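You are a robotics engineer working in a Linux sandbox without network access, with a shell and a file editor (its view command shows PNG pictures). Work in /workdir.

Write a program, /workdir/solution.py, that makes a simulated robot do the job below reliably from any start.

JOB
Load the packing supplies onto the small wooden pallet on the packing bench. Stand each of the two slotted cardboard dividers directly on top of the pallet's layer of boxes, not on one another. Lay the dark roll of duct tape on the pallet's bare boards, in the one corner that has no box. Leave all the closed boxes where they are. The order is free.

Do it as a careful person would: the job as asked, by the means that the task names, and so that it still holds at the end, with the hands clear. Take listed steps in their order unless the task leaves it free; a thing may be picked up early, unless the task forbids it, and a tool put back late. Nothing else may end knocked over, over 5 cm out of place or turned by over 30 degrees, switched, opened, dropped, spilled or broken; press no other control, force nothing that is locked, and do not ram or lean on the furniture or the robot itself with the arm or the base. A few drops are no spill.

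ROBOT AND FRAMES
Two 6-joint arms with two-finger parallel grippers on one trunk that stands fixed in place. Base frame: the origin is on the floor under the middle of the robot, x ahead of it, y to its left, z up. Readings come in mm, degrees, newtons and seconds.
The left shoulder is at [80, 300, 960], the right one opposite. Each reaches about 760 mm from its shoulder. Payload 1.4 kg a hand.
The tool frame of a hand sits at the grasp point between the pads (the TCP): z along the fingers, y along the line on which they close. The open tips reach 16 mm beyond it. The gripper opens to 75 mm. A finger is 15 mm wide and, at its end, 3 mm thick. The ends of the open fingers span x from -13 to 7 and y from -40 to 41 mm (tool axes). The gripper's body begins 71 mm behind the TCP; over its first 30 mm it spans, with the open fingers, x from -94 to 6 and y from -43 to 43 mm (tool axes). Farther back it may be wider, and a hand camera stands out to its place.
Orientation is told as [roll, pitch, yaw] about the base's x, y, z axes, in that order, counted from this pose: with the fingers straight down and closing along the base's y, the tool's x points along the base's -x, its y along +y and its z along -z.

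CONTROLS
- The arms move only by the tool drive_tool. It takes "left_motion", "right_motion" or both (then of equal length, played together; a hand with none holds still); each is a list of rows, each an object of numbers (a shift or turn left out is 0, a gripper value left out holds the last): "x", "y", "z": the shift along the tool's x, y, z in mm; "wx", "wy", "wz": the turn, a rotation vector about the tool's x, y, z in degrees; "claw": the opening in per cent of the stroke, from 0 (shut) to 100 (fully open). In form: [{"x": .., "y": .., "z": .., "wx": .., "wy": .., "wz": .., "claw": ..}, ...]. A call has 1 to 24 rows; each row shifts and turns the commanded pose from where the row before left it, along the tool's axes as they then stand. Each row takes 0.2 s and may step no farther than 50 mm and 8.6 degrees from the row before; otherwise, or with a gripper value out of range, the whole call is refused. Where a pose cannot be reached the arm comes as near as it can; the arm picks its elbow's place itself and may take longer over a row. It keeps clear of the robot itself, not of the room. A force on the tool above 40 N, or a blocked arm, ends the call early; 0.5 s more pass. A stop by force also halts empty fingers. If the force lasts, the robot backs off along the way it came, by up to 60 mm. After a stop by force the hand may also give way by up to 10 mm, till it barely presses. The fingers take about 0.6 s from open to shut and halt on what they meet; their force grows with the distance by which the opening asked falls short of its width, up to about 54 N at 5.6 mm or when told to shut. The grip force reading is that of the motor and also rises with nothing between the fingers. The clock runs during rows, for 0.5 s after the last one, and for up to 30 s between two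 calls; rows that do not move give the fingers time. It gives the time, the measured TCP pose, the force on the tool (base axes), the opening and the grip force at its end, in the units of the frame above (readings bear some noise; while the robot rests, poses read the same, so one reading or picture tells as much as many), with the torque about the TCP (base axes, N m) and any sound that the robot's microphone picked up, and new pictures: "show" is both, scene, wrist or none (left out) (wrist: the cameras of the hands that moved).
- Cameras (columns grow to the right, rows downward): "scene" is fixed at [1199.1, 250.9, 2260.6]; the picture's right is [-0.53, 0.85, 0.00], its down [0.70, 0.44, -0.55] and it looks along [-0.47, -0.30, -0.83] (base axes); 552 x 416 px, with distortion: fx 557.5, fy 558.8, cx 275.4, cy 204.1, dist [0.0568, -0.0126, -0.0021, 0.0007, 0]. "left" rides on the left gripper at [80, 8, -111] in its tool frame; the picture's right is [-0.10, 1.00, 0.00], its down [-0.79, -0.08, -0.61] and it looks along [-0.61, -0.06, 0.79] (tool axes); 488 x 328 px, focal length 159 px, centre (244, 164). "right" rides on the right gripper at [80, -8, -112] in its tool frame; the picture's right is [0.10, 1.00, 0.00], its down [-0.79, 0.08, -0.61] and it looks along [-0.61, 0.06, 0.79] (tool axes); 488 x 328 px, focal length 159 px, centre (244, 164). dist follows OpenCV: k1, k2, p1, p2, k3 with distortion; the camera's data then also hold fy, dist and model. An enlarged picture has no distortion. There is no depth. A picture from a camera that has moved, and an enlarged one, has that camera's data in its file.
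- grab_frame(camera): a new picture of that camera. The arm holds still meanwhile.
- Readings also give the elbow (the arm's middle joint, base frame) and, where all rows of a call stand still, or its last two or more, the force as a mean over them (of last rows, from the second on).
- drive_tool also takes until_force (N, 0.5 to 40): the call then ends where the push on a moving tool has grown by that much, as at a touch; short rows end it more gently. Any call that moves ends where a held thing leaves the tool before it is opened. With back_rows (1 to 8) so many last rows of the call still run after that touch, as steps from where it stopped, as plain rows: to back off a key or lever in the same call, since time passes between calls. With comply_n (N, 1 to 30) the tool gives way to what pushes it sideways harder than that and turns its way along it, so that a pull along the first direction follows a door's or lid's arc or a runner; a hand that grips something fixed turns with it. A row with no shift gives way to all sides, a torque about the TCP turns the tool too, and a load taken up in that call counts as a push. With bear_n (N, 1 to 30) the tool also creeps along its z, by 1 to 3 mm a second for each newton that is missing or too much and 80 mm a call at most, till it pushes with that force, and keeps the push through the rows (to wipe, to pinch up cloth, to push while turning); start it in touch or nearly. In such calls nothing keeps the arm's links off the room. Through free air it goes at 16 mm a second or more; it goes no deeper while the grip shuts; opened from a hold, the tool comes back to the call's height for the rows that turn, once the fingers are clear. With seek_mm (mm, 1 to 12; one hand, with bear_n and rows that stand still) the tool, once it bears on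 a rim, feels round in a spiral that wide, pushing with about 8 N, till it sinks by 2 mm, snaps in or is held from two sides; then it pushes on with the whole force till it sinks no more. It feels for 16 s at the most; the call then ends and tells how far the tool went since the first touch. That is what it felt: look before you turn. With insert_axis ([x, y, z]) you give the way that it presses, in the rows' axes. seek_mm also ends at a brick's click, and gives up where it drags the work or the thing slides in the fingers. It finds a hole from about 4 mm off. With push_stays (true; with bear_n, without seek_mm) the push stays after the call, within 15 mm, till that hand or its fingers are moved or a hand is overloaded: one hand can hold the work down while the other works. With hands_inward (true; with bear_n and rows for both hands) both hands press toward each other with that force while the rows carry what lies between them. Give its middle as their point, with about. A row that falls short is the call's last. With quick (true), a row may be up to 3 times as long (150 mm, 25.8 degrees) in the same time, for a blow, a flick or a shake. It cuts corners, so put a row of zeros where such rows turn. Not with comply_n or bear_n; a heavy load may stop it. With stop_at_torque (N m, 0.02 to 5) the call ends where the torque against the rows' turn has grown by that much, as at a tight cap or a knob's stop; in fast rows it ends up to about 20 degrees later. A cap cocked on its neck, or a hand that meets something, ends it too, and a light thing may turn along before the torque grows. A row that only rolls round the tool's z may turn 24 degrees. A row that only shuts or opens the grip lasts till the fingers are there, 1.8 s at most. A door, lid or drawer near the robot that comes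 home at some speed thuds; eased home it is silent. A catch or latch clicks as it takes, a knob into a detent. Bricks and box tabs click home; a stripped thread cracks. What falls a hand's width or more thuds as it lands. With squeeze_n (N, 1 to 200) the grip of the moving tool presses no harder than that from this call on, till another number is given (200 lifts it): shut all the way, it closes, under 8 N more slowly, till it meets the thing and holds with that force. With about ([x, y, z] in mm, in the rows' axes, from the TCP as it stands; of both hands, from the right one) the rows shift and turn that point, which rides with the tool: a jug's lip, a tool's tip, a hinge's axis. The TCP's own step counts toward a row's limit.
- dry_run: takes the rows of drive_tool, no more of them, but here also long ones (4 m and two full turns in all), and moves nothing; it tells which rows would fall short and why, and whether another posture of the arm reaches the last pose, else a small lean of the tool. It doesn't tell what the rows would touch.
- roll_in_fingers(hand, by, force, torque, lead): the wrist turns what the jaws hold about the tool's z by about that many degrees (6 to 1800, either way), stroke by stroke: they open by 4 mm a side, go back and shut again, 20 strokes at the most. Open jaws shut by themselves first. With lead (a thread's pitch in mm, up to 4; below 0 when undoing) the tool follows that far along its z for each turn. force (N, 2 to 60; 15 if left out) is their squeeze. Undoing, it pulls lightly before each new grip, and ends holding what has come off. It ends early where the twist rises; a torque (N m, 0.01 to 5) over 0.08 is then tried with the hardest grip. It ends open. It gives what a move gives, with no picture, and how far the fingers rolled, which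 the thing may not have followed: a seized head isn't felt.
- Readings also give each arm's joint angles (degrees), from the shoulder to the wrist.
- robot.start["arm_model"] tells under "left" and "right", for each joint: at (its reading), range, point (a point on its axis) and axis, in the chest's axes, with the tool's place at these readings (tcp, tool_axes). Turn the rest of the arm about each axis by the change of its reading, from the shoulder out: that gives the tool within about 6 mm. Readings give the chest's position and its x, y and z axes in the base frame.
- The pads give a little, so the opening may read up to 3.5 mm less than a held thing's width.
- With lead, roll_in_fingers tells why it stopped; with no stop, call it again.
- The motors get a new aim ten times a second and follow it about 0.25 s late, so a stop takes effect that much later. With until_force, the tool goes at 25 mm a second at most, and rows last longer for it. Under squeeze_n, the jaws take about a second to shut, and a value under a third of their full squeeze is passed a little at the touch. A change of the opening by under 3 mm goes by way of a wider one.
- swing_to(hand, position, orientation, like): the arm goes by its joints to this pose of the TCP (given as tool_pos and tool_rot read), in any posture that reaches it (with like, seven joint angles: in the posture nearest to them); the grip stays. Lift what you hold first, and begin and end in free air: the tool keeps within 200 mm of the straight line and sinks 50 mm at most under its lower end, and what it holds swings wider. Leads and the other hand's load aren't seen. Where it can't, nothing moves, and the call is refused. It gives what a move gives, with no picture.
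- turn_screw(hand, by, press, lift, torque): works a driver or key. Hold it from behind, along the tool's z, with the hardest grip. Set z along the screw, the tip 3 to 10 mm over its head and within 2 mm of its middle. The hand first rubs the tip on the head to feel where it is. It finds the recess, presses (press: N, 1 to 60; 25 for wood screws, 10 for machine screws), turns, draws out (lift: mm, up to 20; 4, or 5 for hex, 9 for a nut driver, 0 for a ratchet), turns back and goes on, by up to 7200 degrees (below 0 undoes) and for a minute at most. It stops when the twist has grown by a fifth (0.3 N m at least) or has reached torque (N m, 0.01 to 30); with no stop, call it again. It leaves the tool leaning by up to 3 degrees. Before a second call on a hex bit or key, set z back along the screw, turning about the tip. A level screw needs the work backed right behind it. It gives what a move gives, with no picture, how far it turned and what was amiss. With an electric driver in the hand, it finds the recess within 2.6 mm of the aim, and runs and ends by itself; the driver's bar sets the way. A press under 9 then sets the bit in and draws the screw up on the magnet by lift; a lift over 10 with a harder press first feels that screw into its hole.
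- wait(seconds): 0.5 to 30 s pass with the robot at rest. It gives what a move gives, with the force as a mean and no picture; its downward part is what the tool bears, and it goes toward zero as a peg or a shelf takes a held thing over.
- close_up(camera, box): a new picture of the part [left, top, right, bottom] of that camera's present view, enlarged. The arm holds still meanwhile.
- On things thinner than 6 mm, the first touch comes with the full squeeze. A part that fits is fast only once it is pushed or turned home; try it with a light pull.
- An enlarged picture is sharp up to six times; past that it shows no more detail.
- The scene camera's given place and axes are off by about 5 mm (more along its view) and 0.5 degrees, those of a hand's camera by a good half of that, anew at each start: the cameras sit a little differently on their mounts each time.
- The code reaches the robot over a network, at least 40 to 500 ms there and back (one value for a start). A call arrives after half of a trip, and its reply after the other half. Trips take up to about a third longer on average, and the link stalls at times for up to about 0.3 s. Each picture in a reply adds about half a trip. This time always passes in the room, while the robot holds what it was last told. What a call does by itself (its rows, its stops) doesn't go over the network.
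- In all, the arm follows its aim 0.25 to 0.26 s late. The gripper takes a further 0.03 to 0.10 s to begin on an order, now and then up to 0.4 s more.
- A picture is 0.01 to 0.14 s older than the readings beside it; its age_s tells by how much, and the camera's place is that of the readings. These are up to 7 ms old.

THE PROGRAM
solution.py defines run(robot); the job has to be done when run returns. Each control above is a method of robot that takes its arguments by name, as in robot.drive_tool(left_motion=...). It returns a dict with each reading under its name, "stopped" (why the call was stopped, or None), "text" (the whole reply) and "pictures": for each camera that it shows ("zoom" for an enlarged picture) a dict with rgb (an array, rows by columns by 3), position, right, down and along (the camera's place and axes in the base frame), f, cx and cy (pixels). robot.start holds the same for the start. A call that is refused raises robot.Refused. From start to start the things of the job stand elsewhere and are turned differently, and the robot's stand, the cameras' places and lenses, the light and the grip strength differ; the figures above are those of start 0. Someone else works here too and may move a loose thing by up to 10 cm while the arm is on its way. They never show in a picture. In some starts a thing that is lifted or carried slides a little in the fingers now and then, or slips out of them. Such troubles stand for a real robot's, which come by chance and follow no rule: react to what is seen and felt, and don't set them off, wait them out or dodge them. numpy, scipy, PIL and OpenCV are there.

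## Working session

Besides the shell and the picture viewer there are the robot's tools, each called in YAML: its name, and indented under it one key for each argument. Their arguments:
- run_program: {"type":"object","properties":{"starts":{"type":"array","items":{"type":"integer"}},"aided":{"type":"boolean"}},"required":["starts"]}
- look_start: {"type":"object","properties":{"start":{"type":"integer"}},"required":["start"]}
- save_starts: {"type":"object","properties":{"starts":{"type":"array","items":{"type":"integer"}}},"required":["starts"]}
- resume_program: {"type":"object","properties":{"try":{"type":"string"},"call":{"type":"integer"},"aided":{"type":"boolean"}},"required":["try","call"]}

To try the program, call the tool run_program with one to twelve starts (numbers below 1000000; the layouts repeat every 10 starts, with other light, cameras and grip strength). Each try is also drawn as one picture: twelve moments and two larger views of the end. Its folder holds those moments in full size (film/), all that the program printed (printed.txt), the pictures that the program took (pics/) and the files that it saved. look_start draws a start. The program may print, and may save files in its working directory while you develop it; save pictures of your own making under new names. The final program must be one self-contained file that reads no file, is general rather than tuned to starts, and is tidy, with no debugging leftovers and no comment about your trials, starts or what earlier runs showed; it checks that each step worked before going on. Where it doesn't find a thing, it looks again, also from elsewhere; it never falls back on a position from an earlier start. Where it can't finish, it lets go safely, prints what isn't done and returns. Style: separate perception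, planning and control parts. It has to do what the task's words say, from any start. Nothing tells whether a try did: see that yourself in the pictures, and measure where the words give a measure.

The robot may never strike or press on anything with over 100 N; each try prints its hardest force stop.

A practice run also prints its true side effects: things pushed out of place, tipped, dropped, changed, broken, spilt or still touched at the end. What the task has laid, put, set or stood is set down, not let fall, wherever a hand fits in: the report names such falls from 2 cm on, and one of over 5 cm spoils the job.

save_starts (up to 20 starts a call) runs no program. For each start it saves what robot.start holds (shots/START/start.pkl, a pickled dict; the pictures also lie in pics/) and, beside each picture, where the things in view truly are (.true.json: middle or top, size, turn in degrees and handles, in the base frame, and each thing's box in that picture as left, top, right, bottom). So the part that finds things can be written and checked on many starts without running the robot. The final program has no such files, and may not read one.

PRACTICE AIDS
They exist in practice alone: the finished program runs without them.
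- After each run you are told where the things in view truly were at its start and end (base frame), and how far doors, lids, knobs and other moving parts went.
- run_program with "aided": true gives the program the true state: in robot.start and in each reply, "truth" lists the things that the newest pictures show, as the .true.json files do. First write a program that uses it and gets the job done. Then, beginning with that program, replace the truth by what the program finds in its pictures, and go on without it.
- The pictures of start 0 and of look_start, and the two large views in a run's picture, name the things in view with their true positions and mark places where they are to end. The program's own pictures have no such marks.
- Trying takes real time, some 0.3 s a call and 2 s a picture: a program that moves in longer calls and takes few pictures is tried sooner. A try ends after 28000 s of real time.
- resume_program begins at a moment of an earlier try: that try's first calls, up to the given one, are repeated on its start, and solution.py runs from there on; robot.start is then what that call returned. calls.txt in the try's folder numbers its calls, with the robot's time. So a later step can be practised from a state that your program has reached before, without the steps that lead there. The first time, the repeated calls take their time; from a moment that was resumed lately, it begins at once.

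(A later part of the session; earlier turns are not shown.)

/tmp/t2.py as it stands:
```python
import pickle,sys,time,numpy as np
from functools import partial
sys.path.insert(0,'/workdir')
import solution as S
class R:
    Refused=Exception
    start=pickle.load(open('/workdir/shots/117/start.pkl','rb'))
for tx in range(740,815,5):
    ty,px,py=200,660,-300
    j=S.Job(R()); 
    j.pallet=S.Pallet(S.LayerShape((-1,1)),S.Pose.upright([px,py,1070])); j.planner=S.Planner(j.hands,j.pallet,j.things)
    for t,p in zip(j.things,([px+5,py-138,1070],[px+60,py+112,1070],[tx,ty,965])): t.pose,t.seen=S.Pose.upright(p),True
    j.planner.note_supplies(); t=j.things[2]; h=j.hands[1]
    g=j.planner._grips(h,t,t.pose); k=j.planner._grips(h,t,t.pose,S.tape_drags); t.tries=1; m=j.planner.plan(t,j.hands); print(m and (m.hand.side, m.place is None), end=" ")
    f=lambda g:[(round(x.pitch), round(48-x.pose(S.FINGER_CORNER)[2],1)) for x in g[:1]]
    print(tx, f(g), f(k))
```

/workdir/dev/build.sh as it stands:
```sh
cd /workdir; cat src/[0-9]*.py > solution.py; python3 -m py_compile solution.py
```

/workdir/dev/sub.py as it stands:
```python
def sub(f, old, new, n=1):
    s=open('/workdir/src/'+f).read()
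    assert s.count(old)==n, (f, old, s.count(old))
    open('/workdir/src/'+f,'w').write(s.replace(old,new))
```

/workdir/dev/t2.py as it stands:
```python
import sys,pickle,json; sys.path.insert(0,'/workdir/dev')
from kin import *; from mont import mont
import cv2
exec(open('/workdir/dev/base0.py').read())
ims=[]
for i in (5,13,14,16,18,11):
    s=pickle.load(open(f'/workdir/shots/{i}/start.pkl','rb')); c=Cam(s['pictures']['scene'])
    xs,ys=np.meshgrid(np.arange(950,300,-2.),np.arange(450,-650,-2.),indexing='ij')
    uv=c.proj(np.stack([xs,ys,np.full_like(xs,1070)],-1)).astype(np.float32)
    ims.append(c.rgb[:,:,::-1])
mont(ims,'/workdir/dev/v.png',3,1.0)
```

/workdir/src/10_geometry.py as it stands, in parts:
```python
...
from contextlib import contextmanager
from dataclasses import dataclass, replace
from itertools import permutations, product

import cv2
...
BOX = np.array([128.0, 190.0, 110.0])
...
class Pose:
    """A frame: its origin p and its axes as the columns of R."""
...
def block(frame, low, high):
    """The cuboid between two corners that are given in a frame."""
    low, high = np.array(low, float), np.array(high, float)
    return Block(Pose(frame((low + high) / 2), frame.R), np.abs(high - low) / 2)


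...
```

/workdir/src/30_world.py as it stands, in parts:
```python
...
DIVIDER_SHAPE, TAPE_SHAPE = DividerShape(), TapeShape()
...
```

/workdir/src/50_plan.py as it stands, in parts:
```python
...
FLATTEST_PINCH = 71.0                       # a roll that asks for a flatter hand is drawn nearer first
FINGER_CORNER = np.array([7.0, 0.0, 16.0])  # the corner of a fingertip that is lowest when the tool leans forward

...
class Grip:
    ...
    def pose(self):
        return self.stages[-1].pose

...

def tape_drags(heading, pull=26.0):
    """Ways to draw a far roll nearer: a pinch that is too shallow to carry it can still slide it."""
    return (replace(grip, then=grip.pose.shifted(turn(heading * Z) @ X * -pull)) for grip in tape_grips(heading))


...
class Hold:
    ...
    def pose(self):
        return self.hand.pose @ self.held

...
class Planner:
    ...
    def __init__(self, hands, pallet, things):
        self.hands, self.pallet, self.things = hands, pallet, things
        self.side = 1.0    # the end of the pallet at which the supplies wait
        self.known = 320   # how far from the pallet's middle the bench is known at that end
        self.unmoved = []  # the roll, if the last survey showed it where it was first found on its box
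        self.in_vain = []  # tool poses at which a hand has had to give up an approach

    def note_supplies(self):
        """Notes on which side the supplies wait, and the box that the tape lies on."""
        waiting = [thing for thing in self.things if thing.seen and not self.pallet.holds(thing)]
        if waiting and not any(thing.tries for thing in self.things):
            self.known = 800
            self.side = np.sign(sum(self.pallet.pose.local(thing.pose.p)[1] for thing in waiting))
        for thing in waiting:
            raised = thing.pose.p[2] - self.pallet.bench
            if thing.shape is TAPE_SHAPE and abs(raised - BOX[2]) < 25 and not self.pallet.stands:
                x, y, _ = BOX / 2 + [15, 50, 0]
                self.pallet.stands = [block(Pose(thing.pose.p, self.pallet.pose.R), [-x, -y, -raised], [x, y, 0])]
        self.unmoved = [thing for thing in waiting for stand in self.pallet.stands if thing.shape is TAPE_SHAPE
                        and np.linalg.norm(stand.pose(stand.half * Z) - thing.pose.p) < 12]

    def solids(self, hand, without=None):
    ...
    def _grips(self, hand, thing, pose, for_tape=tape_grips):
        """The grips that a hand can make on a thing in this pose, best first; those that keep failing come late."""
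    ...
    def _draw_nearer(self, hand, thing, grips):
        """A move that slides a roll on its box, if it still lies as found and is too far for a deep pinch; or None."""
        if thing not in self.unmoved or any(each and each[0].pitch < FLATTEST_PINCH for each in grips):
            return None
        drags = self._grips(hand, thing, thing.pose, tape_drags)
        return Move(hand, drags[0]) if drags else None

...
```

```bash
cd /workdir && for r in 041_start275:288:304 041_start285:244:258 041_start245:264:278 041_start225:423:440; do IFS=: read d a b <<<"$r"; echo "== $r"; awk -v a=$a -v b=$b '$1>=a && $1<=b' runs/$d/moves.txt | cut -c1-215; done
```

```text
== 041_start275:288:304
288.7 left n2 true [ 767.   151.8 1012.3] aim [ 766.4  150.8 1018.4] op 58.0 ff 0.1 F [8.0, -1.4, 1.5] q [10.55, 56.38, 45.15, -3.69, 85.39, -0.59] lead [-0.0, -0.53, 0.25, -0.43, -0.31, 0.23]  []
292.5 left n1 true [ 767.1  150.4 1013.6] aim [ 766.1  149.8 1016.9] op 22.0 ff 52.9 F [9.1, -1.6, 2.1] q [10.56, 56.21, 45.36, -4.33, 85.31, -0.73] lead [-0.01, -0.36, 0.04, 0.22, -0.23, 0.37]  []
294.3 left n4 true [ 758.1  152.  1015.8] aim [ 755.9  150.  1025.4] op 21.4 ff 50.2 F [16.6, -3.1, 2.0] q [10.57, 52.86, 50.85, -6.18, 85.32, -0.76] lead [0.27, -1.27, 1.17, -1.01, 0.42, 0.26]  []
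295.7 left n3 true [ 749.1  152.3 1016.6] aim [ 746.9  151.5 1021.9] op 21.1 ff 48.2 F [8.7, -2.0, 1.9] q [10.81, 49.54, 57.4, -10.12, 85.86, -0.81] lead [0.16, -0.82, 0.38, 0.32, 0.37, 0.39]  []
297.1 left n3 true [ 740.4  155.5 1015.8] aim [ 738.5  156.2 1018.8] op 21.1 ff 47.7 F [8.3, -1.1, 0.0] q [10.77, 47.01, 61.5, -11.0, 86.22, -0.76] lead [0.01, -0.69, 0.54, 0.15, 0.28, 0.46]  []
298.5 left n3 true [ 739.7  154.4 1014.2] aim [ 737.   153.5 1009.8] op 21.1 ff 48.8 F [0.0, 0.4, -0.8] q [11.01, 47.04, 61.48, -10.62, 86.69, -1.13] lead [0.26, -0.19, 0.28, 1.12, 0.69, 0.23]  []
299.7 left n1 true [ 739.4  154.7 1012.3] aim [ 737.   153.5 1009.8] op 50.2 ff 0.1 F [4.3, -0.9, 0.8] q [11.08, 47.03, 61.77, -10.71, 87.06, -1.14] lead [0.19, -0.19, -0.01, 1.21, 0.32, 0.23]  []
300.9 left n2 true [ 740.9  152.9 1018.5] aim [ 742.4  155.1 1023. ] op 50.2 ff 0.1 F [-1.2, -1.6, -1.2] q [10.58, 46.95, 62.11, -12.73, 84.71, -0.33] lead [-0.25, -0.09, -0.09, -0.69, -0.15, 0.2]  []
302.1 left n2 true [ 739.   155.5 1018.8] aim [ 738.7  153.4 1034.2] op 50.2 ff 0.1 F [-1.8, 0.9, -2.8] q [10.96, 46.87, 60.09, -8.35, 86.84, -0.99] lead [0.2, -0.8, -0.91, 0.43, 0.11, -0.17]  []
303.2 left n1 true [ 741.7  156.  1024.5] aim [ 742.9  155.4 1033.7] op 50.2 ff 0.1 F [-8.4, 0.5, -2.9] q [10.59, 46.97, 60.08, -10.03, 85.65, -0.96] lead [-0.01, -0.26, -0.5, -0.48, -0.11, 0.25]  []
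== 041_start285:244:258
244.7 left n1 true [ 764.2  156.8 1013.4] aim [ 765.8  157.2 1019.3] op 58.0 ff 0.2 F [-8.3, 0.3, -0.8] q [10.54, 55.43, 47.1, -4.61, 84.03, -1.42] lead [-0.15, -0.01, -0.38, -0.66, -0.37, 0.27]  []
247.5 left n1 true [ 764.8  154.5 1016.9] aim [ 764.7  153.8 1018. ] op 20.6 ff 53.7 F [-0.5, -0.5, 1.0] q [10.36, 55.55, 46.53, -4.96, 83.74, -1.37] lead [0.03, -0.12, 0.2, -0.31, -0.08, 0.22]  []
248.9 left n4 true [ 755.9  153.9 1017.2] aim [ 754.   153.7 1025.8] op 20.6 ff 53.7 F [11.1, -1.5, 2.0] q [10.67, 52.37, 52.25, -7.37, 84.18, -1.84] lead [0.13, -1.25, 1.25, -1.03, 0.4, -0.01]  []
250.3 left n4 true [ 746.5  158.7 1017.1] aim [ 744.5  160.9 1023.6] op 20.6 ff 53.6 F [5.9, -1.1, 0.1] q [10.51, 48.9, 58.89, -10.89, 84.52, -2.0] lead [0.01, -1.05, 0.68, 0.07, 0.65, -0.0]  []
251.6 left n3 true [ 736.6  159.8 1016.1] aim [ 734.1  159.3 1021.6] op 20.6 ff 54.5 F [10.5, -1.8, 0.5] q [10.79, 46.15, 63.56, -12.26, 85.43, -2.2] lead [0.21, -0.95, 0.61, 0.11, 0.5, -0.18]  []
252.8 left n1 true [ 735.9  160.2 1015.5] aim [ 734.1  159.3 1021.6] op 49.6 ff 0.0 F [2.9, -0.3, -1.2] q [10.82, 46.0, 63.86, -12.3, 85.66, -2.15] lead [0.18, -0.79, 0.3, 0.15, 0.28, -0.23]  []
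253.8 left n1 true [ 738.3  158.  1023. ] aim [ 738.7  160.2 1028.1] op 49.6 ff 0.0 F [-0.7, -0.6, -0.1] q [10.43, 46.06, 63.96, -14.56, 83.6, -1.5] lead [-0.19, -0.41, 0.29, -0.68, 0.01, 0.1]  []
254.8 left n2 true [ 735.9  160.2 1030. ] aim [ 734.7  158.9 1042.8] op 49.6 ff 0.0 F [0.0, 0.5, -2.2] q [10.77, 45.63, 61.11, -9.07, 85.41, -2.16] lead [0.24, -0.96, -0.27, 0.18, 0.43, -0.27]  []
256.0 left n3 true [ 717.1  165.3 1046.4] aim [ 716.1  167.2 1056.6] op 49.6 ff 0.1 F [11.1, -2.3, 1.2] q [10.62, 39.71, 67.89, -10.24, 85.35, -2.17] lead [-0.14, -0.96, 0.31, -0.47, -0.04, -0.23]  []
== 041_start245:264:278
264.6 left n3 true [ 758.4  158.8 1009.6] aim [ 760.2  161.1 1016.2] op 58.0 ff 0.0 F [-8.7, 1.3, -1.3] q [10.78, 54.45, 46.25, -0.71, 85.54, -1.81] lead [-0.2, -0.15, -0.34, -0.49, -0.05, -0.17]  []
267.3 left n1 true [ 759.1  160.2 1012.4] aim [ 760.4  161.1 1017.2] op 17.3 ff 54.3 F [-4.3, 0.8, 0.2] q [10.64, 54.39, 46.13, -0.75, 85.4, -1.9] lead [-0.06, -0.1, -0.22, -0.46, 0.08, -0.08]  []
268.8 left n4 true [ 750.8  159.3 1013.4] aim [ 749.9  159.5 1022.5] op 17.3 ff 54.6 F [12.0, -1.8, 1.7] q [10.87, 51.29, 51.72, -3.34, 85.63, -1.82] lead [0.06, -1.1, 1.03, -1.16, 0.23, -0.01]  []
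270.1 left n3 true [ 741.1  161.8 1013.3] aim [ 740.2  162.6 1020.1] op 17.3 ff 53.4 F [8.4, -0.3, 1.5] q [10.87, 47.65, 59.01, -7.72, 85.82, -1.91] lead [0.02, -0.75, 0.31, -0.14, 0.3, 0.02]  []
271.3 left n3 true [ 732.7  162.5 1013.1] aim [ 730.7  161.4 1018.3] op 17.3 ff 54.2 F [7.7, -0.8, 2.4] q [10.97, 45.17, 63.56, -9.87, 86.01, -1.75] lead [0.22, -0.77, 0.4, 0.09, 0.44, 0.14]  []
272.4 left n1 true [ 732.3  163.  1012.7] aim [ 730.7  161.4 1018.3] op 50.2 ff 0.0 F [6.7, -0.9, 0.7] q [10.92, 45.13, 63.54, -9.61, 85.96, -1.7] lead [0.27, -0.73, 0.42, -0.18, 0.49, 0.1]  []
273.2 left n1 true [ 734.4  162.8 1014.7] aim [ 736.3  163.6 1025. ] op 50.2 ff 0.0 F [3.0, -0.5, -0.8] q [10.31, 45.21, 64.6, -12.58, 83.6, -1.29] lead [-0.13, -0.22, -0.93, 0.02, -0.09, 0.34]  []
274.3 left n2 true [ 733.2  163.8 1027. ] aim [ 731.9  160.5 1040.2] op 50.2 ff 0.3 F [4.8, 0.0, -2.5] q [10.81, 44.81, 61.17, -7.31, 85.83, -1.6] lead [0.43, -0.82, -0.77, 0.7, 0.48, -0.31]  []
275.6 left n3 true [ 711.9  168.2 1043.5] aim [ 711.5  167.2 1053.3] op 50.2 ff 0.0 F [9.9, -0.3, 2.4] q [10.82, 38.55, 67.78, -7.2, 85.99, -1.97] lead [0.12, -0.55, -0.6, 0.36, 0.1, -0.13]  []
== 041_start225:423:440
423.6 left n2 true [ 764.9  157.  1012.5] aim [ 764.1  158.  1018.6] op 58.4 ff 0.1 F [10.4, -1.1, 1.5] q [10.82, 53.22, 51.62, -6.94, 86.38, -1.11] lead [-0.19, -0.49, -0.27, 0.53, -0.46, 0.29]  []
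427.0 left n1 true [ 764.5  156.  1012.9] aim [ 763.   155.2 1017. ] op 22.6 ff 53.8 F [6.7, -0.6, 1.7] q [10.66, 53.15, 51.56, -7.13, 86.32, -1.17] lead [-0.03, -0.42, -0.21, 0.72, -0.4, 0.35]  []
428.4 left n3 true [ 756.7  154.8 1016.6] aim [ 754.7  155.5 1018.2] op 21.4 ff 53.9 F [14.6, -2.8, 1.6] q [10.77, 50.22, 56.51, -9.48, 85.76, -1.61] lead [0.01, -0.69, 0.74, 0.12, 0.21, 0.12]  []
429.9 left n4 true [ 748.4  158.4 1017.3] aim [ 744.9  160.7 1014. ] op 21.2 ff 53.8 F [8.5, -1.4, 2.7] q [10.66, 47.01, 62.76, -13.14, 86.04, -1.53] lead [-0.06, -0.59, 0.6, 1.34, 0.4, 0.37]  []
431.3 left n3 true [ 739.3  159.6 1016.5] aim [ 734.8  160.2 1011.3] op 21.2 ff 53.5 F [8.8, -0.6, -1.1] q [10.77, 44.46, 67.13, -14.52, 86.11, -2.38] lead [0.09, -0.59, 0.78, 1.43, 0.46, 0.59]  []
432.6 left n3 true [ 739.4  160.1 1015.1] aim [ 733.8  161.6 1000.5] op 21.2 ff 54.1 F [6.0, -0.3, 1.2] q [10.77, 44.54, 67.2, -14.53, 86.3, -2.24] lead [0.02, 0.01, 0.31, 3.02, 0.53, 1.13]  []
434.2 left n1 true [ 739.2  160.5 1015.2] aim [ 733.8  161.6 1000.5] op 50.2 ff 0.2 F [-3.2, 0.9, -1.7] q [10.7, 44.47, 67.26, -14.49, 86.05, -2.55] lead [0.09, 0.08, 0.25, 2.98, 0.78, 1.44]  []
435.4 left n2 true [ 740.2  160.4 1014.2] aim [ 738.9  161.6 1013. ] op 50.2 ff 0.0 F [1.5, -0.3, -0.3] q [10.24, 44.08, 71.6, -22.14, 84.39, -1.78] lead [-0.16, 0.47, -3.96, 7.16, 0.06, 1.55]  []
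436.5 left n2 true [ 735.6  160.1 1013.3] aim [ 734.9  158.5 1024.6] op 50.2 ff 0.1 F [-1.4, 0.6, -2.7] q [10.78, 43.71, 68.68, -14.75, 86.12, -2.2] lead [0.23, 0.74, -6.48, 8.64, 0.64, 1.01]  []
438.6 left n2 true [ 738.3  160.  1027.2] aim [ 740.2  161.6 1033.4] op 50.2 ff 0.1 F [-10.1, 1.9, -1.9] q [10.69, 43.7, 66.37, -13.39, 85.99, -1.8] lead [-0.17, 0.01, -0.6, -0.32, -0.09, -0.13]  []
440.0 left n3 true [ 722.7  166.6 1049. ] aim [ 719.9  168.7 1054.2] op 50.2 ff 0.1 F [11.6, -2.7, 0.5] q [10.47, 38.51, 70.38, -12.15, 86.27, -2.0] lead [-0.08, -1.0, 0.58, 0.36, 0.13, -0.42]  []
```

```bash
cd /workdir && python3 - <<'E'
import sys; sys.path.insert(0,'dev')
from sub import sub
sub('10_geometry.py','from dataclasses import dataclass, replace\n','from dataclasses import dataclass, replace\nfrom functools import partial\n')
sub('50_plan.py','def tape_drags(heading, pull=26.0):','def tape_drags(heading, pull):')
sub('50_plan.py','''FINGER_CORNER = np''','''LONGEST_DRAG = 36.0                         # by this much at most, so that it stays well on its box
FINGER_CORNER = np''')
sub('50_plan.py',"self.unmoved = []  # the roll, if the last survey showed it where it was first found on its box","self.leeway = 0.0  # how much farther the roll may be drawn over its box, by the last survey")
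sub('50_plan.py','''        for thing in waiting:
            raised = thing.pose.p[2] - self.pallet.bench
            if thing.shape is TAPE_SHAPE and abs(raised - BOX[2]) < 25 and not self.pallet.stands:
                x, y, _ = BOX / 2 + [15, 50, 0]
                self.pallet.stands = [block(Pose(thing.pose.p, self.pallet.pose.R), [-x, -y, -raised], [x, y, 0])]
        self.unmoved = [thing for thing in waiting for stand in self.pallet.stands if thing.shape is TAPE_SHAPE
                        and np.linalg.norm(stand.pose(stand.half * Z) - thing.pose.p) < 12]
''','''        for roll in (thing for thing in waiting if thing.shape is TAPE_SHAPE):
            raised = roll.pose.p[2] - self.pallet.bench
            if abs(raised - BOX[2]) < 25 and not self.pallet.stands:
                x, y, _ = BOX / 2 + [15, 50, 0]
                self.pallet.stands = [block(Pose(roll.pose.p, self.pallet.pose.R), [-x, -y, -raised], [x, y, 0])]
            for stand in self.pallet.stands:
                self.leeway = LONGEST_DRAG - np.linalg.norm(stand.pose(stand.half * Z) - roll.pose.p)
''')
sub('50_plan.py','''        """A move that slides a roll on its box, if it still lies as found and is too far for a deep pinch; or None."""
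        if thing not in self.unmoved or any(each and each[0].pitch < FLATTEST_PINCH for each in grips):
            return None
        drags = self._grips(hand, thing, thing.pose, tape_drags)
''','''        """A move that slides a roll over its box if it is too far for a deep pinch, or None."""
        too_far = thing.shape is TAPE_SHAPE and all(each[0].pitch > FLATTEST_PINCH for each in grips if each)
        if not too_far or self.leeway < 15:
            return None
        drags = self._grips(hand, thing, thing.pose, partial(tape_drags, pull=self.leeway))
''')
E
sh dev/build.sh; sed -i 's/S.tape_drags)/partial(S.tape_drags,pull=36))/' /tmp/t2.py; python3 /tmp/t2.py | head -8; sed -n 1,12p src/50_plan.py
```

```text
('left', False) 740 [(68, np.float64(14.7))] [(68, np.float64(14.7))]
('left', False) 745 [(70, np.float64(13.4))] [(70, np.float64(13.4))]
('left', False) 750 [(70, np.float64(13.4))] [(70, np.float64(13.4))]
('left', True) 755 [(72, np.float64(12.1))] [(72, np.float64(12.1))]
('left', True) 760 [(74, np.float64(10.9))] [(74, np.float64(10.9))]
('left', True) 765 [(76, np.float64(9.6))] [(76, np.float64(9.6))]
('left', True) 770 [(76, np.float64(9.6))] [(76, np.float64(9.6))]
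('left', True) 775 [(78, np.float64(8.3))] [(78, np.float64(8.3))]
# ======================================================================================
# Planning: grips and places
# ======================================================================================

HOVER = 46.0                                # how high over its place a carried thing arrives
FLATTEST_PINCH = 71.0                       # a roll that asks for a flatter hand is drawn nearer first
LONGEST_DRAG = 36.0                         # by this much at most, so that it stays well on its box
FINGER_CORNER = np.array([7.0, 0.0, 16.0])  # the corner of a fingertip that is lowest when the tool leans forward


@dataclass
class Stage:
```

run_program:
  starts: [205,225,275,295,305,315,180,192]

```text
start 205: the program ran to its end; ended at 327 s after 282 calls; force stops 0; side effects: none; picture: runs/042_start205/film.png
truly, at the start (base frame, mm): small cardboard divider middle [570.0, 180.0, 1085.0], turned -90.0 degrees; pallet stack top [660.0, -300.0, 1070.0], turned -90.0 degrees; small cardboard divider middle [570.0, 179.0, 935.0], turned -90.0 degrees; duct tape middle [776.0, 200.0, 994.0], turned -90.0 degrees; free pallet corner top [525.0, -100.0, 960.0], turned -90.0 degrees; cardboard box middle [526.0, -300.0, 1015.0], turned -90.0 degrees; cardboard box middle [526.0, -498.0, 1015.0], turned -90.0 degrees; small wooden pallet middle [660.0, -300.0, 910.0], turned -90.0 degrees; cardboard box middle [660.0, -300.0, 1015.0], turned -91.0 degrees; cardboard box middle [780.0, 180.0, 915.0], turned -90.0 degrees; cardboard box middle [660.0, -498.0, 1015.0], turned -90.0 degrees; cardboard box middle [660.0, -102.0, 1015.0], turned -90.0 degrees
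truly, at the end (base frame, mm): small cardboard divider middle [665.0, -436.0, 1145.0], turned -90.0 degrees; small cardboard divider middle [727.0, -177.0, 1145.0], turned -73.0 degrees; duct tape middle [527.0, -97.0, 984.0], turned -139.0 degrees; free pallet corner top [525.0, -100.0, 960.0], turned -90.0 degrees; cardboard box middle [526.0, -498.0, 1015.0], turned -90.0 degrees
truly, parts that move: right case flap turns from 0 (shut) to 165 (open) degrees: 125 at the start, 125 to 125 on the way, 125 at the end
Done: both dividers stand on the boxes and the tape lies in the free corner.

start 225: the program ran to its end; ended at 391 s after 286 calls; force stops 0; side effects: none; picture: runs/042_start225/film.png
truly, at the start (base frame, mm): small cardboard divider middle [570.0, 180.0, 1085.0], turned -90.0 degrees; pallet stack top [660.0, -300.0, 1070.0], turned -90.0 degrees; small cardboard divider middle [570.0, 179.0, 935.0], turned -90.0 degrees; duct tape middle [776.0, 200.0, 994.0], turned -90.0 degrees; free pallet corner top [525.0, -100.0, 960.0], turned -90.0 degrees; cardboard box middle [526.0, -300.0, 1015.0], turned -90.0 degrees; cardboard box middle [526.0, -498.0, 1015.0], turned -90.0 degrees; small wooden pallet middle [660.0, -300.0, 910.0], turned -90.0 degrees; cardboard box middle [660.0, -300.0, 1015.0], turned -91.0 degrees; cardboard box middle [780.0, 180.0, 915.0], turned -90.0 degrees; cardboard box middle [660.0, -498.0, 1015.0], turned -90.0 degrees; cardboard box middle [660.0, -102.0, 1015.0], turned -90.0 degrees
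truly, at the end (base frame, mm): small cardboard divider middle [664.0, -436.0, 1145.0], turned -90.0 degrees; small cardboard divider middle [724.0, -190.0, 1145.0], turned -75.0 degrees; duct tape middle [527.0, -96.0, 984.0], turned -114.0 degrees; free pallet corner top [525.0, -100.0, 960.0], turned -90.0 degrees; cardboard box middle [526.0, -498.0, 1015.0], turned -90.0 degrees
truly, parts that move: right case flap turns from 0 (shut) to 165 (open) degrees: 125 at the start, 125 to 125 on the way, 125 at the end
Done: both dividers stand on the boxes and the tape lies in the free corner.

start 275: the program ran to its end; ended at 396 s after 278 calls; force stops 0; side effects: none; picture: runs/042_start275/film.png
truly, at the start (base frame, mm): small cardboard divider middle [570.0, 180.0, 1085.0], turned -90.0 degrees; pallet stack top [660.0, -300.0, 1070.0], turned -90.0 degrees; small cardboard divider middle [570.0, 179.0, 935.0], turned -90.0 degrees; duct tape middle [776.0, 200.0, 994.0], turned -90.0 degrees; free pallet corner top [525.0, -100.0, 960.0], turned -90.0 degrees; cardboard box middle [526.0, -300.0, 1015.0], turned -90.0 degrees; cardboard box middle [526.0, -498.0, 1015.0], turned -90.0 degrees; small wooden pallet middle [660.0, -300.0, 910.0], turned -90.0 degrees; cardboard box middle [660.0, -300.0, 1015.0], turned -91.0 degrees; cardboard box middle [780.0, 180.0, 915.0], turned -90.0 degrees; cardboard box middle [660.0, -498.0, 1015.0], turned -90.0 degrees; cardboard box middle [660.0, -102.0, 1015.0], turned -90.0 degrees
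truly, at the end (base frame, mm): small cardboard divider middle [656.0, -433.0, 1145.0], turned -90.0 degrees; pallet stack top [660.0, -300.0, 1070.0], turned -90.0 degrees; small cardboard divider middle [716.0, -176.0, 1145.0], turned -76.0 degrees; duct tape middle [526.0, -100.0, 984.0], turned -141.0 degrees; free pallet corner top [525.0, -100.0, 960.0], turned -90.0 degrees; cardboard box middle [526.0, -498.0, 1015.0], turned -90.0 degrees; cardboard box middle [526.0, -300.0, 1015.0], turned -90.0 degrees
truly, parts that move: right case flap turns from 0 (shut) to 165 (open) degrees: 125 at the start, 125 to 125 on the way, 125 at the end
Done: both dividers stand on the boxes and the tape lies in the free corner.

start 295: the program ran to its end; ended at 513 s after 365 calls; force stops 0; side effects: none; picture: runs/042_start295/film.png
truly, at the start (base frame, mm): small cardboard divider middle [570.0, 180.0, 1085.0], turned -90.0 degrees; pallet stack top [660.0, -300.0, 1070.0], turned -90.0 degrees; small cardboard divider middle [570.0, 179.0, 935.0], turned -90.0 degrees; duct tape middle [776.0, 200.0, 994.0], turned -90.0 degrees; free pallet corner top [525.0, -100.0, 960.0], turned -90.0 degrees; cardboard box middle [526.0, -300.0, 1015.0], turned -90.0 degrees; cardboard box middle [526.0, -498.0, 1015.0], turned -90.0 degrees; small wooden pallet middle [660.0, -300.0, 910.0], turned -90.0 degrees; cardboard box middle [660.0, -300.0, 1015.0], turned -91.0 degrees; cardboard box middle [780.0, 180.0, 915.0], turned -90.0 degrees; cardboard box middle [660.0, -498.0, 1015.0], turned -90.0 degrees; cardboard box middle [660.0, -102.0, 1015.0], turned -90.0 degrees
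truly, at the end (base frame, mm): small cardboard divider middle [668.0, -437.0, 1145.0], turned -90.0 degrees; small cardboard divider middle [719.0, -191.0, 1145.0], turned -76.0 degrees; duct tape middle [528.0, -98.0, 984.0], turned 178.0 degrees; free pallet corner top [525.0, -100.0, 960.0], turned -90.0 degrees; cardboard box middle [526.0, -498.0, 1015.0], turned -90.0 degrees; cardboard box middle [526.0, -300.0, 1015.0], turned -90.0 degrees
truly, parts that move: right case flap turns from 0 (shut) to 165 (open) degrees: 125 at the start, 125 to 125 on the way, 125 at the end
Setback: the divider doesn't show where it was.
Done: both dividers stand on the boxes and the tape lies in the free corner.

start 305: the program ran to its end; ended at 351 s after 289 calls; force stops 0; side effects: none; picture: runs/042_start305/film.png
truly, at the start (base frame, mm): small cardboard divider middle [570.0, 180.0, 1085.0], turned -90.0 degrees; pallet stack top [660.0, -300.0, 1070.0], turned -90.0 degrees; small cardboard divider middle [570.0, 179.0, 935.0], turned -90.0 degrees; duct tape middle [776.0, 200.0, 994.0], turned -90.0 degrees; free pallet corner top [525.0, -100.0, 960.0], turned -90.0 degrees; cardboard box middle [526.0, -300.0, 1015.0], turned -90.0 degrees; cardboard box middle [526.0, -498.0, 1015.0], turned -90.0 degrees; small wooden pallet middle [660.0, -300.0, 910.0], turned -90.0 degrees; cardboard box middle [660.0, -300.0, 1015.0], turned -91.0 degrees; cardboard box middle [780.0, 180.0, 915.0], turned -90.0 degrees; cardboard box middle [660.0, -102.0, 1015.0], turned -90.0 degrees; cardboard box middle [660.0, -498.0, 1015.0], turned -90.0 degrees
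truly, at the end (base frame, mm): small cardboard divider middle [663.0, -436.0, 1145.0], turned -90.0 degrees; small cardboard divider middle [724.0, -186.0, 1145.0], turned -75.0 degrees; duct tape middle [524.0, -98.0, 984.0], turned -130.0 degrees; free pallet corner top [525.0, -100.0, 960.0], turned -90.0 degrees; cardboard box middle [526.0, -498.0, 1015.0], turned -90.0 degrees
truly, parts that move: right case flap turns from 0 (shut) to 165 (open) degrees: 125 at the start, 125 to 125 on the way, 125 at the end
Done: both dividers stand on the boxes and the tape lies in the free corner.

start 315: the program ran to its end; ended at 321 s after 266 calls; force stops 0; side effects: none; picture: runs/042_start315/film.png
truly, at the start (base frame, mm): small cardboard divider middle [570.0, 180.0, 1085.0], turned -90.0 degrees; pallet stack top [660.0, -300.0, 1070.0], turned -90.0 degrees; small cardboard divider middle [570.0, 179.0, 935.0], turned -90.0 degrees; duct tape middle [776.0, 200.0, 994.0], turned -90.0 degrees; free pallet corner top [525.0, -100.0, 960.0], turned -90.0 degrees; cardboard box middle [526.0, -300.0, 1015.0], turned -90.0 degrees; cardboard box middle [526.0, -498.0, 1015.0], turned -90.0 degrees; small wooden pallet middle [660.0, -300.0, 910.0], turned -90.0 degrees; cardboard box middle [660.0, -300.0, 1015.0], turned -91.0 degrees; cardboard box middle [780.0, 180.0, 915.0], turned -90.0 degrees; cardboard box middle [660.0, -498.0, 1015.0], turned -90.0 degrees; cardboard box middle [660.0, -102.0, 1015.0], turned -90.0 degrees
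truly, at the end (base frame, mm): small cardboard divider middle [665.0, -438.0, 1145.0], turned -90.0 degrees; small cardboard divider middle [722.0, -190.0, 1145.0], turned -75.0 degrees; duct tape middle [805.0, 215.0, 994.0], turned -153.0 degrees; cardboard box middle [526.0, -498.0, 1015.0], turned -90.0 degrees; cardboard box middle [526.0, -300.0, 1015.0], turned -90.0 degrees
truly, parts that move: right case flap turns from 0 (shut) to 165 (open) degrees: 125 at the start, 125 to 125 on the way, 125 at the end
Setback: the fingers missed the tape.
Setback: no hand can take the tape to its place.
Setback: no hand can take the tape to its place.
Setback: no hand can take the tape to its place.
Setback: no hand can take the tape to its place.
Setback: no hand can take the tape to its place.
Setback: no hand can take the tape to its place.
Not done: tape not in its place.

start 180: the program ran to its end; ended at 354 s after 254 calls; force stops 0; side effects: none; picture: runs/042_start180/film.png
truly, at the start (base frame, mm): small cardboard divider middle [520.0, 180.0, 1085.0], turned -90.0 degrees; pallet stack top [610.0, -300.0, 1070.0], turned -90.0 degrees; small cardboard divider middle [520.0, 179.0, 935.0], turned -90.0 degrees; duct tape middle [730.0, 151.0, 994.0], turned -3.0 degrees; free pallet corner top [475.0, -100.0, 960.0], turned -90.0 degrees; cardboard box middle [476.0, -498.0, 1015.0], turned -90.0 degrees; cardboard box middle [476.0, -300.0, 1015.0], turned -90.0 degrees; cardboard box middle [610.0, -498.0, 1015.0], turned -90.0 degrees; cardboard box middle [610.0, -300.0, 1015.0], turned -91.0 degrees; small wooden pallet middle [610.0, -300.0, 910.0], turned -90.0 degrees
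truly, at the end (base frame, mm): small cardboard divider middle [613.0, -436.0, 1145.0], turned -90.0 degrees; small cardboard divider middle [671.0, -179.0, 1145.0], turned -75.0 degrees; duct tape middle [478.0, -100.0, 984.0], turned -35.0 degrees; free pallet corner top [475.0, -100.0, 960.0], turned -90.0 degrees; cardboard box middle [476.0, -498.0, 1015.0], turned -90.0 degrees; cardboard box middle [476.0, -300.0, 1015.0], turned -90.0 degrees; cardboard box middle [610.0, -498.0, 1015.0], turned -90.0 degrees
Setback: the divider doesn't show where it was.
Done: both dividers stand on the boxes and the tape lies in the free corner.

start 192: the program ran to its end; ended at 449 s after 337 calls; force stops 0; side effects: none; picture: runs/042_start192/film.png
truly, at the start (base frame, mm): small cardboard divider middle [520.0, 230.0, 1085.0], turned -90.0 degrees; pallet stack top [610.0, -250.0, 1070.0], turned -90.0 degrees; small cardboard divider middle [520.0, 229.0, 935.0], turned -90.0 degrees; duct tape middle [743.0, 231.0, 994.0], turned 18.0 degrees; free pallet corner top [475.0, -50.0, 960.0], turned -90.0 degrees; cardboard box middle [476.0, -448.0, 1015.0], turned -90.0 degrees; cardboard box middle [476.0, -250.0, 1015.0], turned -90.0 degrees; cardboard box middle [610.0, -448.0, 1015.0], turned -90.0 degrees; cardboard box middle [610.0, -250.0, 1015.0], turned -91.0 degrees; small wooden pallet middle [610.0, -250.0, 910.0], turned -90.0 degrees; cardboard box middle [730.0, 230.0, 915.0], turned -90.0 degrees
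truly, at the end (base frame, mm): small cardboard divider middle [612.0, -390.0, 1145.0], turned -92.0 degrees; small cardboard divider middle [677.0, -138.0, 1145.0], turned -76.0 degrees; duct tape middle [481.0, -47.0, 984.0], turned -49.0 degrees; cardboard box middle [476.0, -448.0, 1015.0], turned -90.0 degrees; cardboard box middle [476.0, -250.0, 1015.0], turned -90.0 degrees; cardboard box middle [610.0, -448.0, 1015.0], turned -90.0 degrees
truly, parts that move: right case flap turns from 0 (shut) to 165 (open) degrees: 125 at the start, 125 to 125 on the way, 125 at the end
Setback: the left hand was stopped: stopped in row 3 (left hand): the held thing left the tool; the commanded pose is now the measured one.
Setback: the left hand was stopped: stopped in row 8 (left hand): the held thing left the tool; the commanded pose is now the measured one.
Done: both dividers stand on the boxes and the tape lies in the free corner.
```

```bash
cd /workdir; awk '/plan tape/{f=1} f' runs/042_start315/debug.txt | cut -c1-170 | head -32; awk '$1>=232' runs/042_start315/moves.txt | cut -c1-215 | head -50
```

```text
203 plan tape [783.4 201.1 967.1] left [ -7.7 -44.4  51.5] pitch 82.00 None None
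207 new way False
207 route left [ 417.  427. 1196.] [ 677.  184. 1100.]
214 sight 36 tape <[789.6 198.3 993.5] yaw 0.1 tilt 4.1 s 0.86 n 75> moved [ 6.2 -2.8 26.5] tcp in thing [-105.   -15.3  116.9]
214 measure 37 tape <[783.4 201.  967.2] yaw 0.0 tilt 0.2 s 0.91 n 79> moved [-0.  -0.   0.1]
214 learn left [  0.5   4.1  -0.1   1.8   1.9 -18.8] 1.91 [ 0.2  0.8  0.3  2.8 -0.  -0.1]
214 plan tape [777.1 202.2 965.4] left [ -8.2 -44.3  49.9] pitch 78.00 None None
217 new way False
217 route left [ 677.  183. 1100.]
218 sight 38 tape <[776.4 202.4 967.8] yaw 0.4 tilt 0.3 s 0.85 n 73> moved [-0.7  0.2  2.4] tcp in thing [-97.4 -17.9 126.9]
218 learn left [ 0.2  0.1 -0.1  0.9 -0.4 -2.2] 0.22 [ 0.1  1.   0.3  2.7 -0.   0.1]
224 sight 39 tape <[773.3 202.2 965.5] yaw 0.4 tilt 0.5 s 0.96 n 30> moved [-3.3 -0.1 -0.2] tcp in thing [-24.5 -38.4  80. ]
224 learn left [-0.1 -0.6 -0.   2.5  0.3 -0.1] 0.40 [ 0.2  1.2  0.4  1.9 -0.1  0.1]
228 sight 40 tape <[776.9 202.1 966.7] yaw 0.2 tilt 0.3 s 0.95 n 30> moved [ 1.1 -0.3  0.4] tcp in thing [ -9.2 -43.9  64.5]
228 learn left [-0.  -0.   0.1 -1.   0.3 -0.4] 0.23 [ 0.2  1.2  0.4  1.9 -0.   0.1]
232 sight 41 tape <[776.  206.1 968. ] yaw 0.6 tilt 1.5 s 0.68 n 30> moved [-0.8  3.8  1.4] tcp in thing [ -4.6 -46.5  47.4]
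232 learn left [-1.1  0.6 -0.3  1.  -2.9 -0.4] 0.64 [ 0.1  1.2  0.3  2.1 -0.3 -1. ]
232 grip miss [ 3.6 -2.2 -2.6] [-2.2 -0.1 -1.4] thing [774.8 202.6 966.2]
235 grip 21.20 54.10
245 new way False
245 route left [ 605.  278. 1207.] [ 259.  537. 1240.]
253 measure 42 divider <[ 672.2 -439.1 1066.9] yaw -0.1 tilt 0.2 s 0.92 n 59> moved [-0. -0. -0.]
253 measure 43 divider <[ 731.8 -188.7 1070.5] yaw 15.3 tilt 0.2 s 0.89 n 65> moved [ 0.1  0.  -0. ]
253 measure 44 tape <[764.1 210.1 967.2] yaw 1.8 tilt 0.2 s 0.92 n 75> moved [29.5 -2.1 -3.5]
253 survey divider True [ 672.2 -439.1 1066.9] -0; divider True [ 731.8 -188.7 1070.5] 15; tape True [764.1 210.1 967.2] 2;
253 plan tape [764.1 210.1 967.2] left [ -9.4 -43.9  48.3] pitch 74.00 [530.9 -94.5 958.2] -24.97
257 new way False
257 route left [ 353.  464. 1233.] [ 672.  188. 1104.]
264 sight 45 tape <[759.3 206.3 963.3] yaw 2.2 tilt 0.7 s 0.91 n 66> moved [-4.9 -3.8 -3.9] tcp in thing [-87.9 -18.3 141.4]
264 learn left [ 0.9  0.2 -0.4  5.2  2.   3.9] 1.49 [ 0.3  1.3 -0.1  2.7 -0.2 -0.2]
264 plan tape [759.1 210.9 963.9] left [ -9.9 -43.7  47.5] pitch 72.00 [530.9 -94.5 958.2] -24.97
267 new way False
232.2 left n1 true [ 771.1  157.5 1014.4] aim [ 772.4  159.2 1019.6] op 58.0 ff 0.1 F [8.8, -1.3, 1.6] q [9.89, 57.91, 42.56, -3.0, 82.74, -0.67] lead [-0.17, 0.05, -0.67, -0.03, -0.05, 0.13]  []
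234.9 left n1 true [ 771.6  156.6 1016.3] aim [ 771.6  156.6 1018.7] op 21.2 ff 54.1 F [2.8, 0.5, 0.3] q [9.82, 57.9, 42.48, -3.53, 83.07, -0.77] lead [-0.1, 0.05, -0.6, 0.5, -0.39, 0.23]  []
236.2 left n3 true [ 764.1  155.8 1016.3] aim [ 762.8  156.4 1024.7] op 21.2 ff 53.8 F [11.2, -1.8, 1.2] q [10.08, 55.12, 47.36, -5.23, 83.36, -1.22] lead [0.0, -1.12, 1.06, -0.92, 0.15, 0.06]  []
237.4 left n3 true [ 755.6  158.9 1016.9] aim [ 754.1  160.6 1024.3] op 21.2 ff 53.8 F [8.7, -1.6, 1.4] q [10.01, 51.67, 54.03, -8.88, 83.5, -1.55] lead [0.02, -0.93, 0.37, 0.19, 0.59, 0.06]  []
238.6 left n3 true [ 747.4  160.6 1017.3] aim [ 745.7  160.9 1023.6] op 21.1 ff 54.5 F [9.0, -2.1, 2.6] q [10.19, 49.08, 58.3, -10.17, 84.39, -1.5] lead [0.16, -0.81, 0.2, 0.41, 0.57, -0.3]  []
239.8 left n3 true [ 740.5  161.5 1016.3] aim [ 737.5  162.  1022.7] op 21.1 ff 53.7 F [10.1, -1.1, 2.2] q [10.44, 47.21, 61.26, -10.62, 85.11, -2.4] lead [0.08, -1.22, 1.02, -0.14, 0.29, 0.03]  []
241.0 left n3 true [ 731.4  163.6 1016. ] aim [ 728.2  164.1 1022. ] op 21.1 ff 54.0 F [7.9, -1.1, 0.9] q [10.44, 44.68, 65.57, -12.1, 85.22, -2.46] lead [0.16, -1.22, 1.0, -0.06, 0.64, 0.08]  []
242.0 left n1 true [ 731.4  164.  1015. ] aim [ 728.2  164.1 1022. ] op 50.0 ff 0.0 F [8.1, -0.7, 0.9] q [10.47, 44.73, 65.56, -11.97, 85.46, -2.57] lead [0.13, -1.26, 1.0, -0.2, 0.4, 0.19]  []
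242.8 left n1 true [ 733.9  162.7 1022.5] aim [ 733.9  166.5 1028.4] op 50.0 ff 0.0 F [5.3, -0.6, 1.6] q [9.87, 44.72, 66.03, -14.8, 82.87, -1.86] lead [-0.32, -0.55, 0.14, -0.15, 0.02, 0.19]  []
244.0 left n2 true [ 729.5  166.7 1026. ] aim [ 728.6  164.7 1041.8] op 50.0 ff 0.0 F [-6.2, 2.2, -3.1] q [10.22, 43.92, 63.9, -8.85, 85.23, -2.56] lead [0.29, -0.97, -0.83, 0.6, 0.41, -0.2]  []
245.2 left n3 true [ 712.2  168.  1051. ] aim [ 709.9  166.3 1061.6] op 50.0 ff 0.0 F [7.2, -1.3, 2.5] q [10.31, 38.25, 68.89, -9.33, 84.99, -2.58] lead [0.19, -1.1, 0.49, -0.58, 0.09, 0.17]  []
248.8 left n9 true [ 603.   277.1 1210.9] aim [ 599.5  278.6 1212.2] op 50.0 ff 0.1 F [9.4, -0.2, 5.7] q [-1.66, 9.59, 77.93, 5.77, 75.94, -3.4] lead [-0.19, -0.76, 0.66, 0.04, -0.1, -0.12]  []
253.4 left n20 true [ 256.5  533.9 1244.2] aim [ 254.9  534.9 1239.4] op 50.0 ff 0.2 F [-0.3, 0.1, 1.6] q [-49.42, -29.08, 90.9, 41.54, 91.19, -0.9] lead [-0.65, -0.03, 0.53, 0.31, -0.55, 0.03]  []
257.4 left n1 true [ 256.7  533.7 1243.9] aim [ 256.5  533.9 1244.2] op 58.0 ff 0.1 F [-1.2, -0.1, -0.7] q [-49.44, -29.13, 91.0, 41.49, 91.07, -0.88] lead [0.01, 0.05, -0.1, 0.05, 0.12, -0.02]  []
259.4 left n5 true [ 353.5  464.9 1229.9] aim [ 357.3  464.9 1228. ] op 58.0 ff 0.1 F [-1.2, 1.6, 2.9] q [-25.87, -25.92, 94.34, 34.39, 97.71, 1.13] lead [0.35, 0.51, 0.12, -0.47, 0.18, 0.13]  []
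264.0 left n20 true [ 671.9  186.6 1104.7] aim [ 674.8  183.6 1104. ] op 58.0 ff 0.1 F [-10.6, 1.8, -4.8] q [9.37, 33.63, 55.12, 19.53, 85.04, -3.56] lead [0.08, 0.9, -1.16, 0.1, -0.67, -0.38]  []
266.6 left n1 true [ 671.7  188.8 1105.1] aim [ 674.7  186.1 1104.4] op 58.0 ff 0.0 F [-6.5, 1.4, -2.8] q [9.34, 33.55, 55.31, 19.33, 84.81, -3.58] lead [0.11, 0.98, -1.35, 0.3, -0.44, -0.36]  []
267.4 left n1 true [ 671.9  188.5 1101.9] aim [ 670.5  188.3 1111.5] op 58.0 ff 0.1 F [7.2, -0.8, 2.4] q [9.11, 33.32, 56.53, 18.24, 84.07, -2.85] lead [0.02, -0.82, 0.05, -0.38, -0.01, 0.3]  []
270.5 left n4 true [ 692.2  180.7 1086.9] aim [ 694.1  178.3 1083.6] op 58.0 ff 0.0 F [1.0, 0.1, 1.3] q [9.34, 37.21, 55.18, 13.57, 84.3, -2.52] lead [0.19, 0.74, -0.63, 0.09, 0.1, 0.28]  []
271.7 left n3 true [ 712.2  177.1 1065.2] aim [ 713.7  173.9 1061.7] op 58.0 ff 0.0 F [-3.5, 0.8, -0.2] q [9.47, 42.16, 52.36, 10.73, 84.78, -2.27] lead [0.24, 0.58, -0.21, -0.37, 0.08, 0.33]  []
272.9 left n3 true [ 731.   172.3 1047.9] aim [ 733.3  168.9 1042.9] op 58.0 ff 0.0 F [0.4, -0.1, 0.7] q [9.58, 46.92, 49.33, 7.39, 84.73, -2.04] lead [0.34, 1.03, -0.86, 0.0, 0.47, 0.41]  []
275.6 left n3 true [ 742.   170.1 1039.5] aim [ 743.1  167.5 1033.1] op 58.0 ff 0.1 F [-8.7, 2.1, -2.5] q [9.91, 50.54, 44.64, 8.86, 85.06, -2.02] lead [0.28, 1.17, -1.4, 1.05, 0.39, 0.19]  []
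276.8 left n3 true [ 750.6  167.  1031.7] aim [ 751.3  163.6 1024.7] op 58.0 ff 0.1 F [-11.7, 2.5, -2.6] q [10.03, 54.97, 37.68, 12.0, 84.99, -2.05] lead [0.41, 1.19, -1.34, 0.98, 0.7, 0.22]  []
279.5 left n2 true [ 747.4  167.6 1026.3] aim [ 746.6  164.6 1024. ] op 58.0 ff 0.1 F [0.0, 0.5, -0.8] q [10.49, 55.09, 37.31, 13.55, 86.85, -2.51] lead [0.4, 0.36, -0.58, 0.7, 0.66, 0.13]  []
280.9 left n2 true [ 750.2  166.3 1009.6] aim [ 750.7  167.2 1023.6] op 58.0 ff 0.0 F [-6.7, 1.1, -2.4] q [10.21, 54.55, 42.83, 7.76, 85.64, -1.7] lead [-0.12, -0.78, -0.52, -0.13, -0.16, 0.24]  []
283.4 left n2 true [ 750.9  165.  1012.6] aim [ 752.6  167.3 1018.8] op 58.0 ff 0.1 F [2.1, -1.6, 0.0] q [9.74, 54.54, 42.47, 7.46, 84.39, -1.17] lead [-0.26, -0.07, -0.56, -0.24, -0.2, 0.1]  []
286.1 left n1 true [ 752.9  165.1 1023.3] aim [ 752.2  166.7 1019. ] op 0.0 ff 40.2 F [-0.2, -1.1, 0.2] q [9.73, 54.28, 41.94, 6.64, 84.75, -1.09] lead [-0.25, 0.2, -0.04, 0.58, -0.56, 0.02]  []
287.3 left n1 true [ 752.3  164.1 1020.8] aim [ 752.2  166.7 1019. ] op 57.8 ff 0.0 F [1.0, -0.5, 0.4] q [9.65, 54.37, 42.08, 6.73, 84.08, -1.05] lead [-0.18, 0.11, -0.18, 0.5, 0.11, -0.03]  []
288.7 left n4 true [ 743.7  168.5 1037. ] aim [ 743.   172.1 1046.9] op 57.8 ff 0.0 F [9.7, -1.9, 2.2] q [9.51, 50.54, 45.91, 6.21, 84.46, -1.23] lead [-0.2, -0.94, 0.2, -0.11, 0.3, -0.21]  []
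289.7 left n2 true [ 732.5  174.4 1047.6] aim [ 730.9  178.3 1056.1] op 57.8 ff 0.1 F [9.7, -1.3, 2.2] q [9.35, 47.05, 49.02, 7.48, 85.05, -1.63] lead [-0.23, -1.16, 0.77, -0.34, 0.25, -0.24]  []
290.9 left n3 true [ 716.6  177.7 1059. ] aim [ 714.1  179.8 1067.3] op 57.8 ff 0.0 F [14.1, -3.3, 3.6] q [9.23, 42.94, 52.47, 9.55, 84.68, -1.93] lead [-0.12, -1.06, 0.38, 0.16, 0.06, -0.17]  []
292.1 left n3 true [ 701.1  180.7 1072.9] aim [ 698.9  181.8 1081.3] op 57.8 ff 0.2 F [-4.6, 0.2, -3.3] q [9.2, 38.96, 55.43, 11.37, 84.7, -2.15] lead [-0.06, -0.64, -0.58, 0.92, -0.05, -0.19]  []
293.4 left n3 true [ 687.   184.9 1088.5] aim [ 683.2  185.6 1093.7] op 57.8 ff 0.2 F [7.5, -1.0, 2.0] q [8.89, 35.98, 55.97, 14.83, 84.07, -2.52] lead [0.07, -0.7, -0.24, 1.17, 0.27, -0.06]  []
294.4 left n2 true [ 670.1  185.9 1098.9] aim [ 667.   186.  1104.9] op 57.8 ff 0.1 F [8.9, -1.5, 4.1] q [9.08, 33.07, 56.79, 18.74, 84.2, -2.56] lead [0.14, -0.66, -0.26, 0.81, 0.34, -0.17]  []
297.1 left n8 true [ 557.5  293.1 1216.6] aim [ 553.6  294.9 1216.6] op 57.8 ff 0.1 F [4.6, -0.3, 2.9] q [-0.6, 7.19, 71.36, 28.61, 85.39, -1.92] lead [-0.18, -0.68, 0.52, 0.44, 0.16, 0.23]  []
301.3 left n18 true [ 257.   534.  1239.4] aim [ 255.1  534.9 1237.1] op 57.8 ff 0.0 F [2.3, -0.2, 5.0] q [-49.9, -27.46, 91.26, 44.41, 90.08, 0.15] lead [-0.31, -0.14, 0.38, 0.09, 0.17, 0.11]  []
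```

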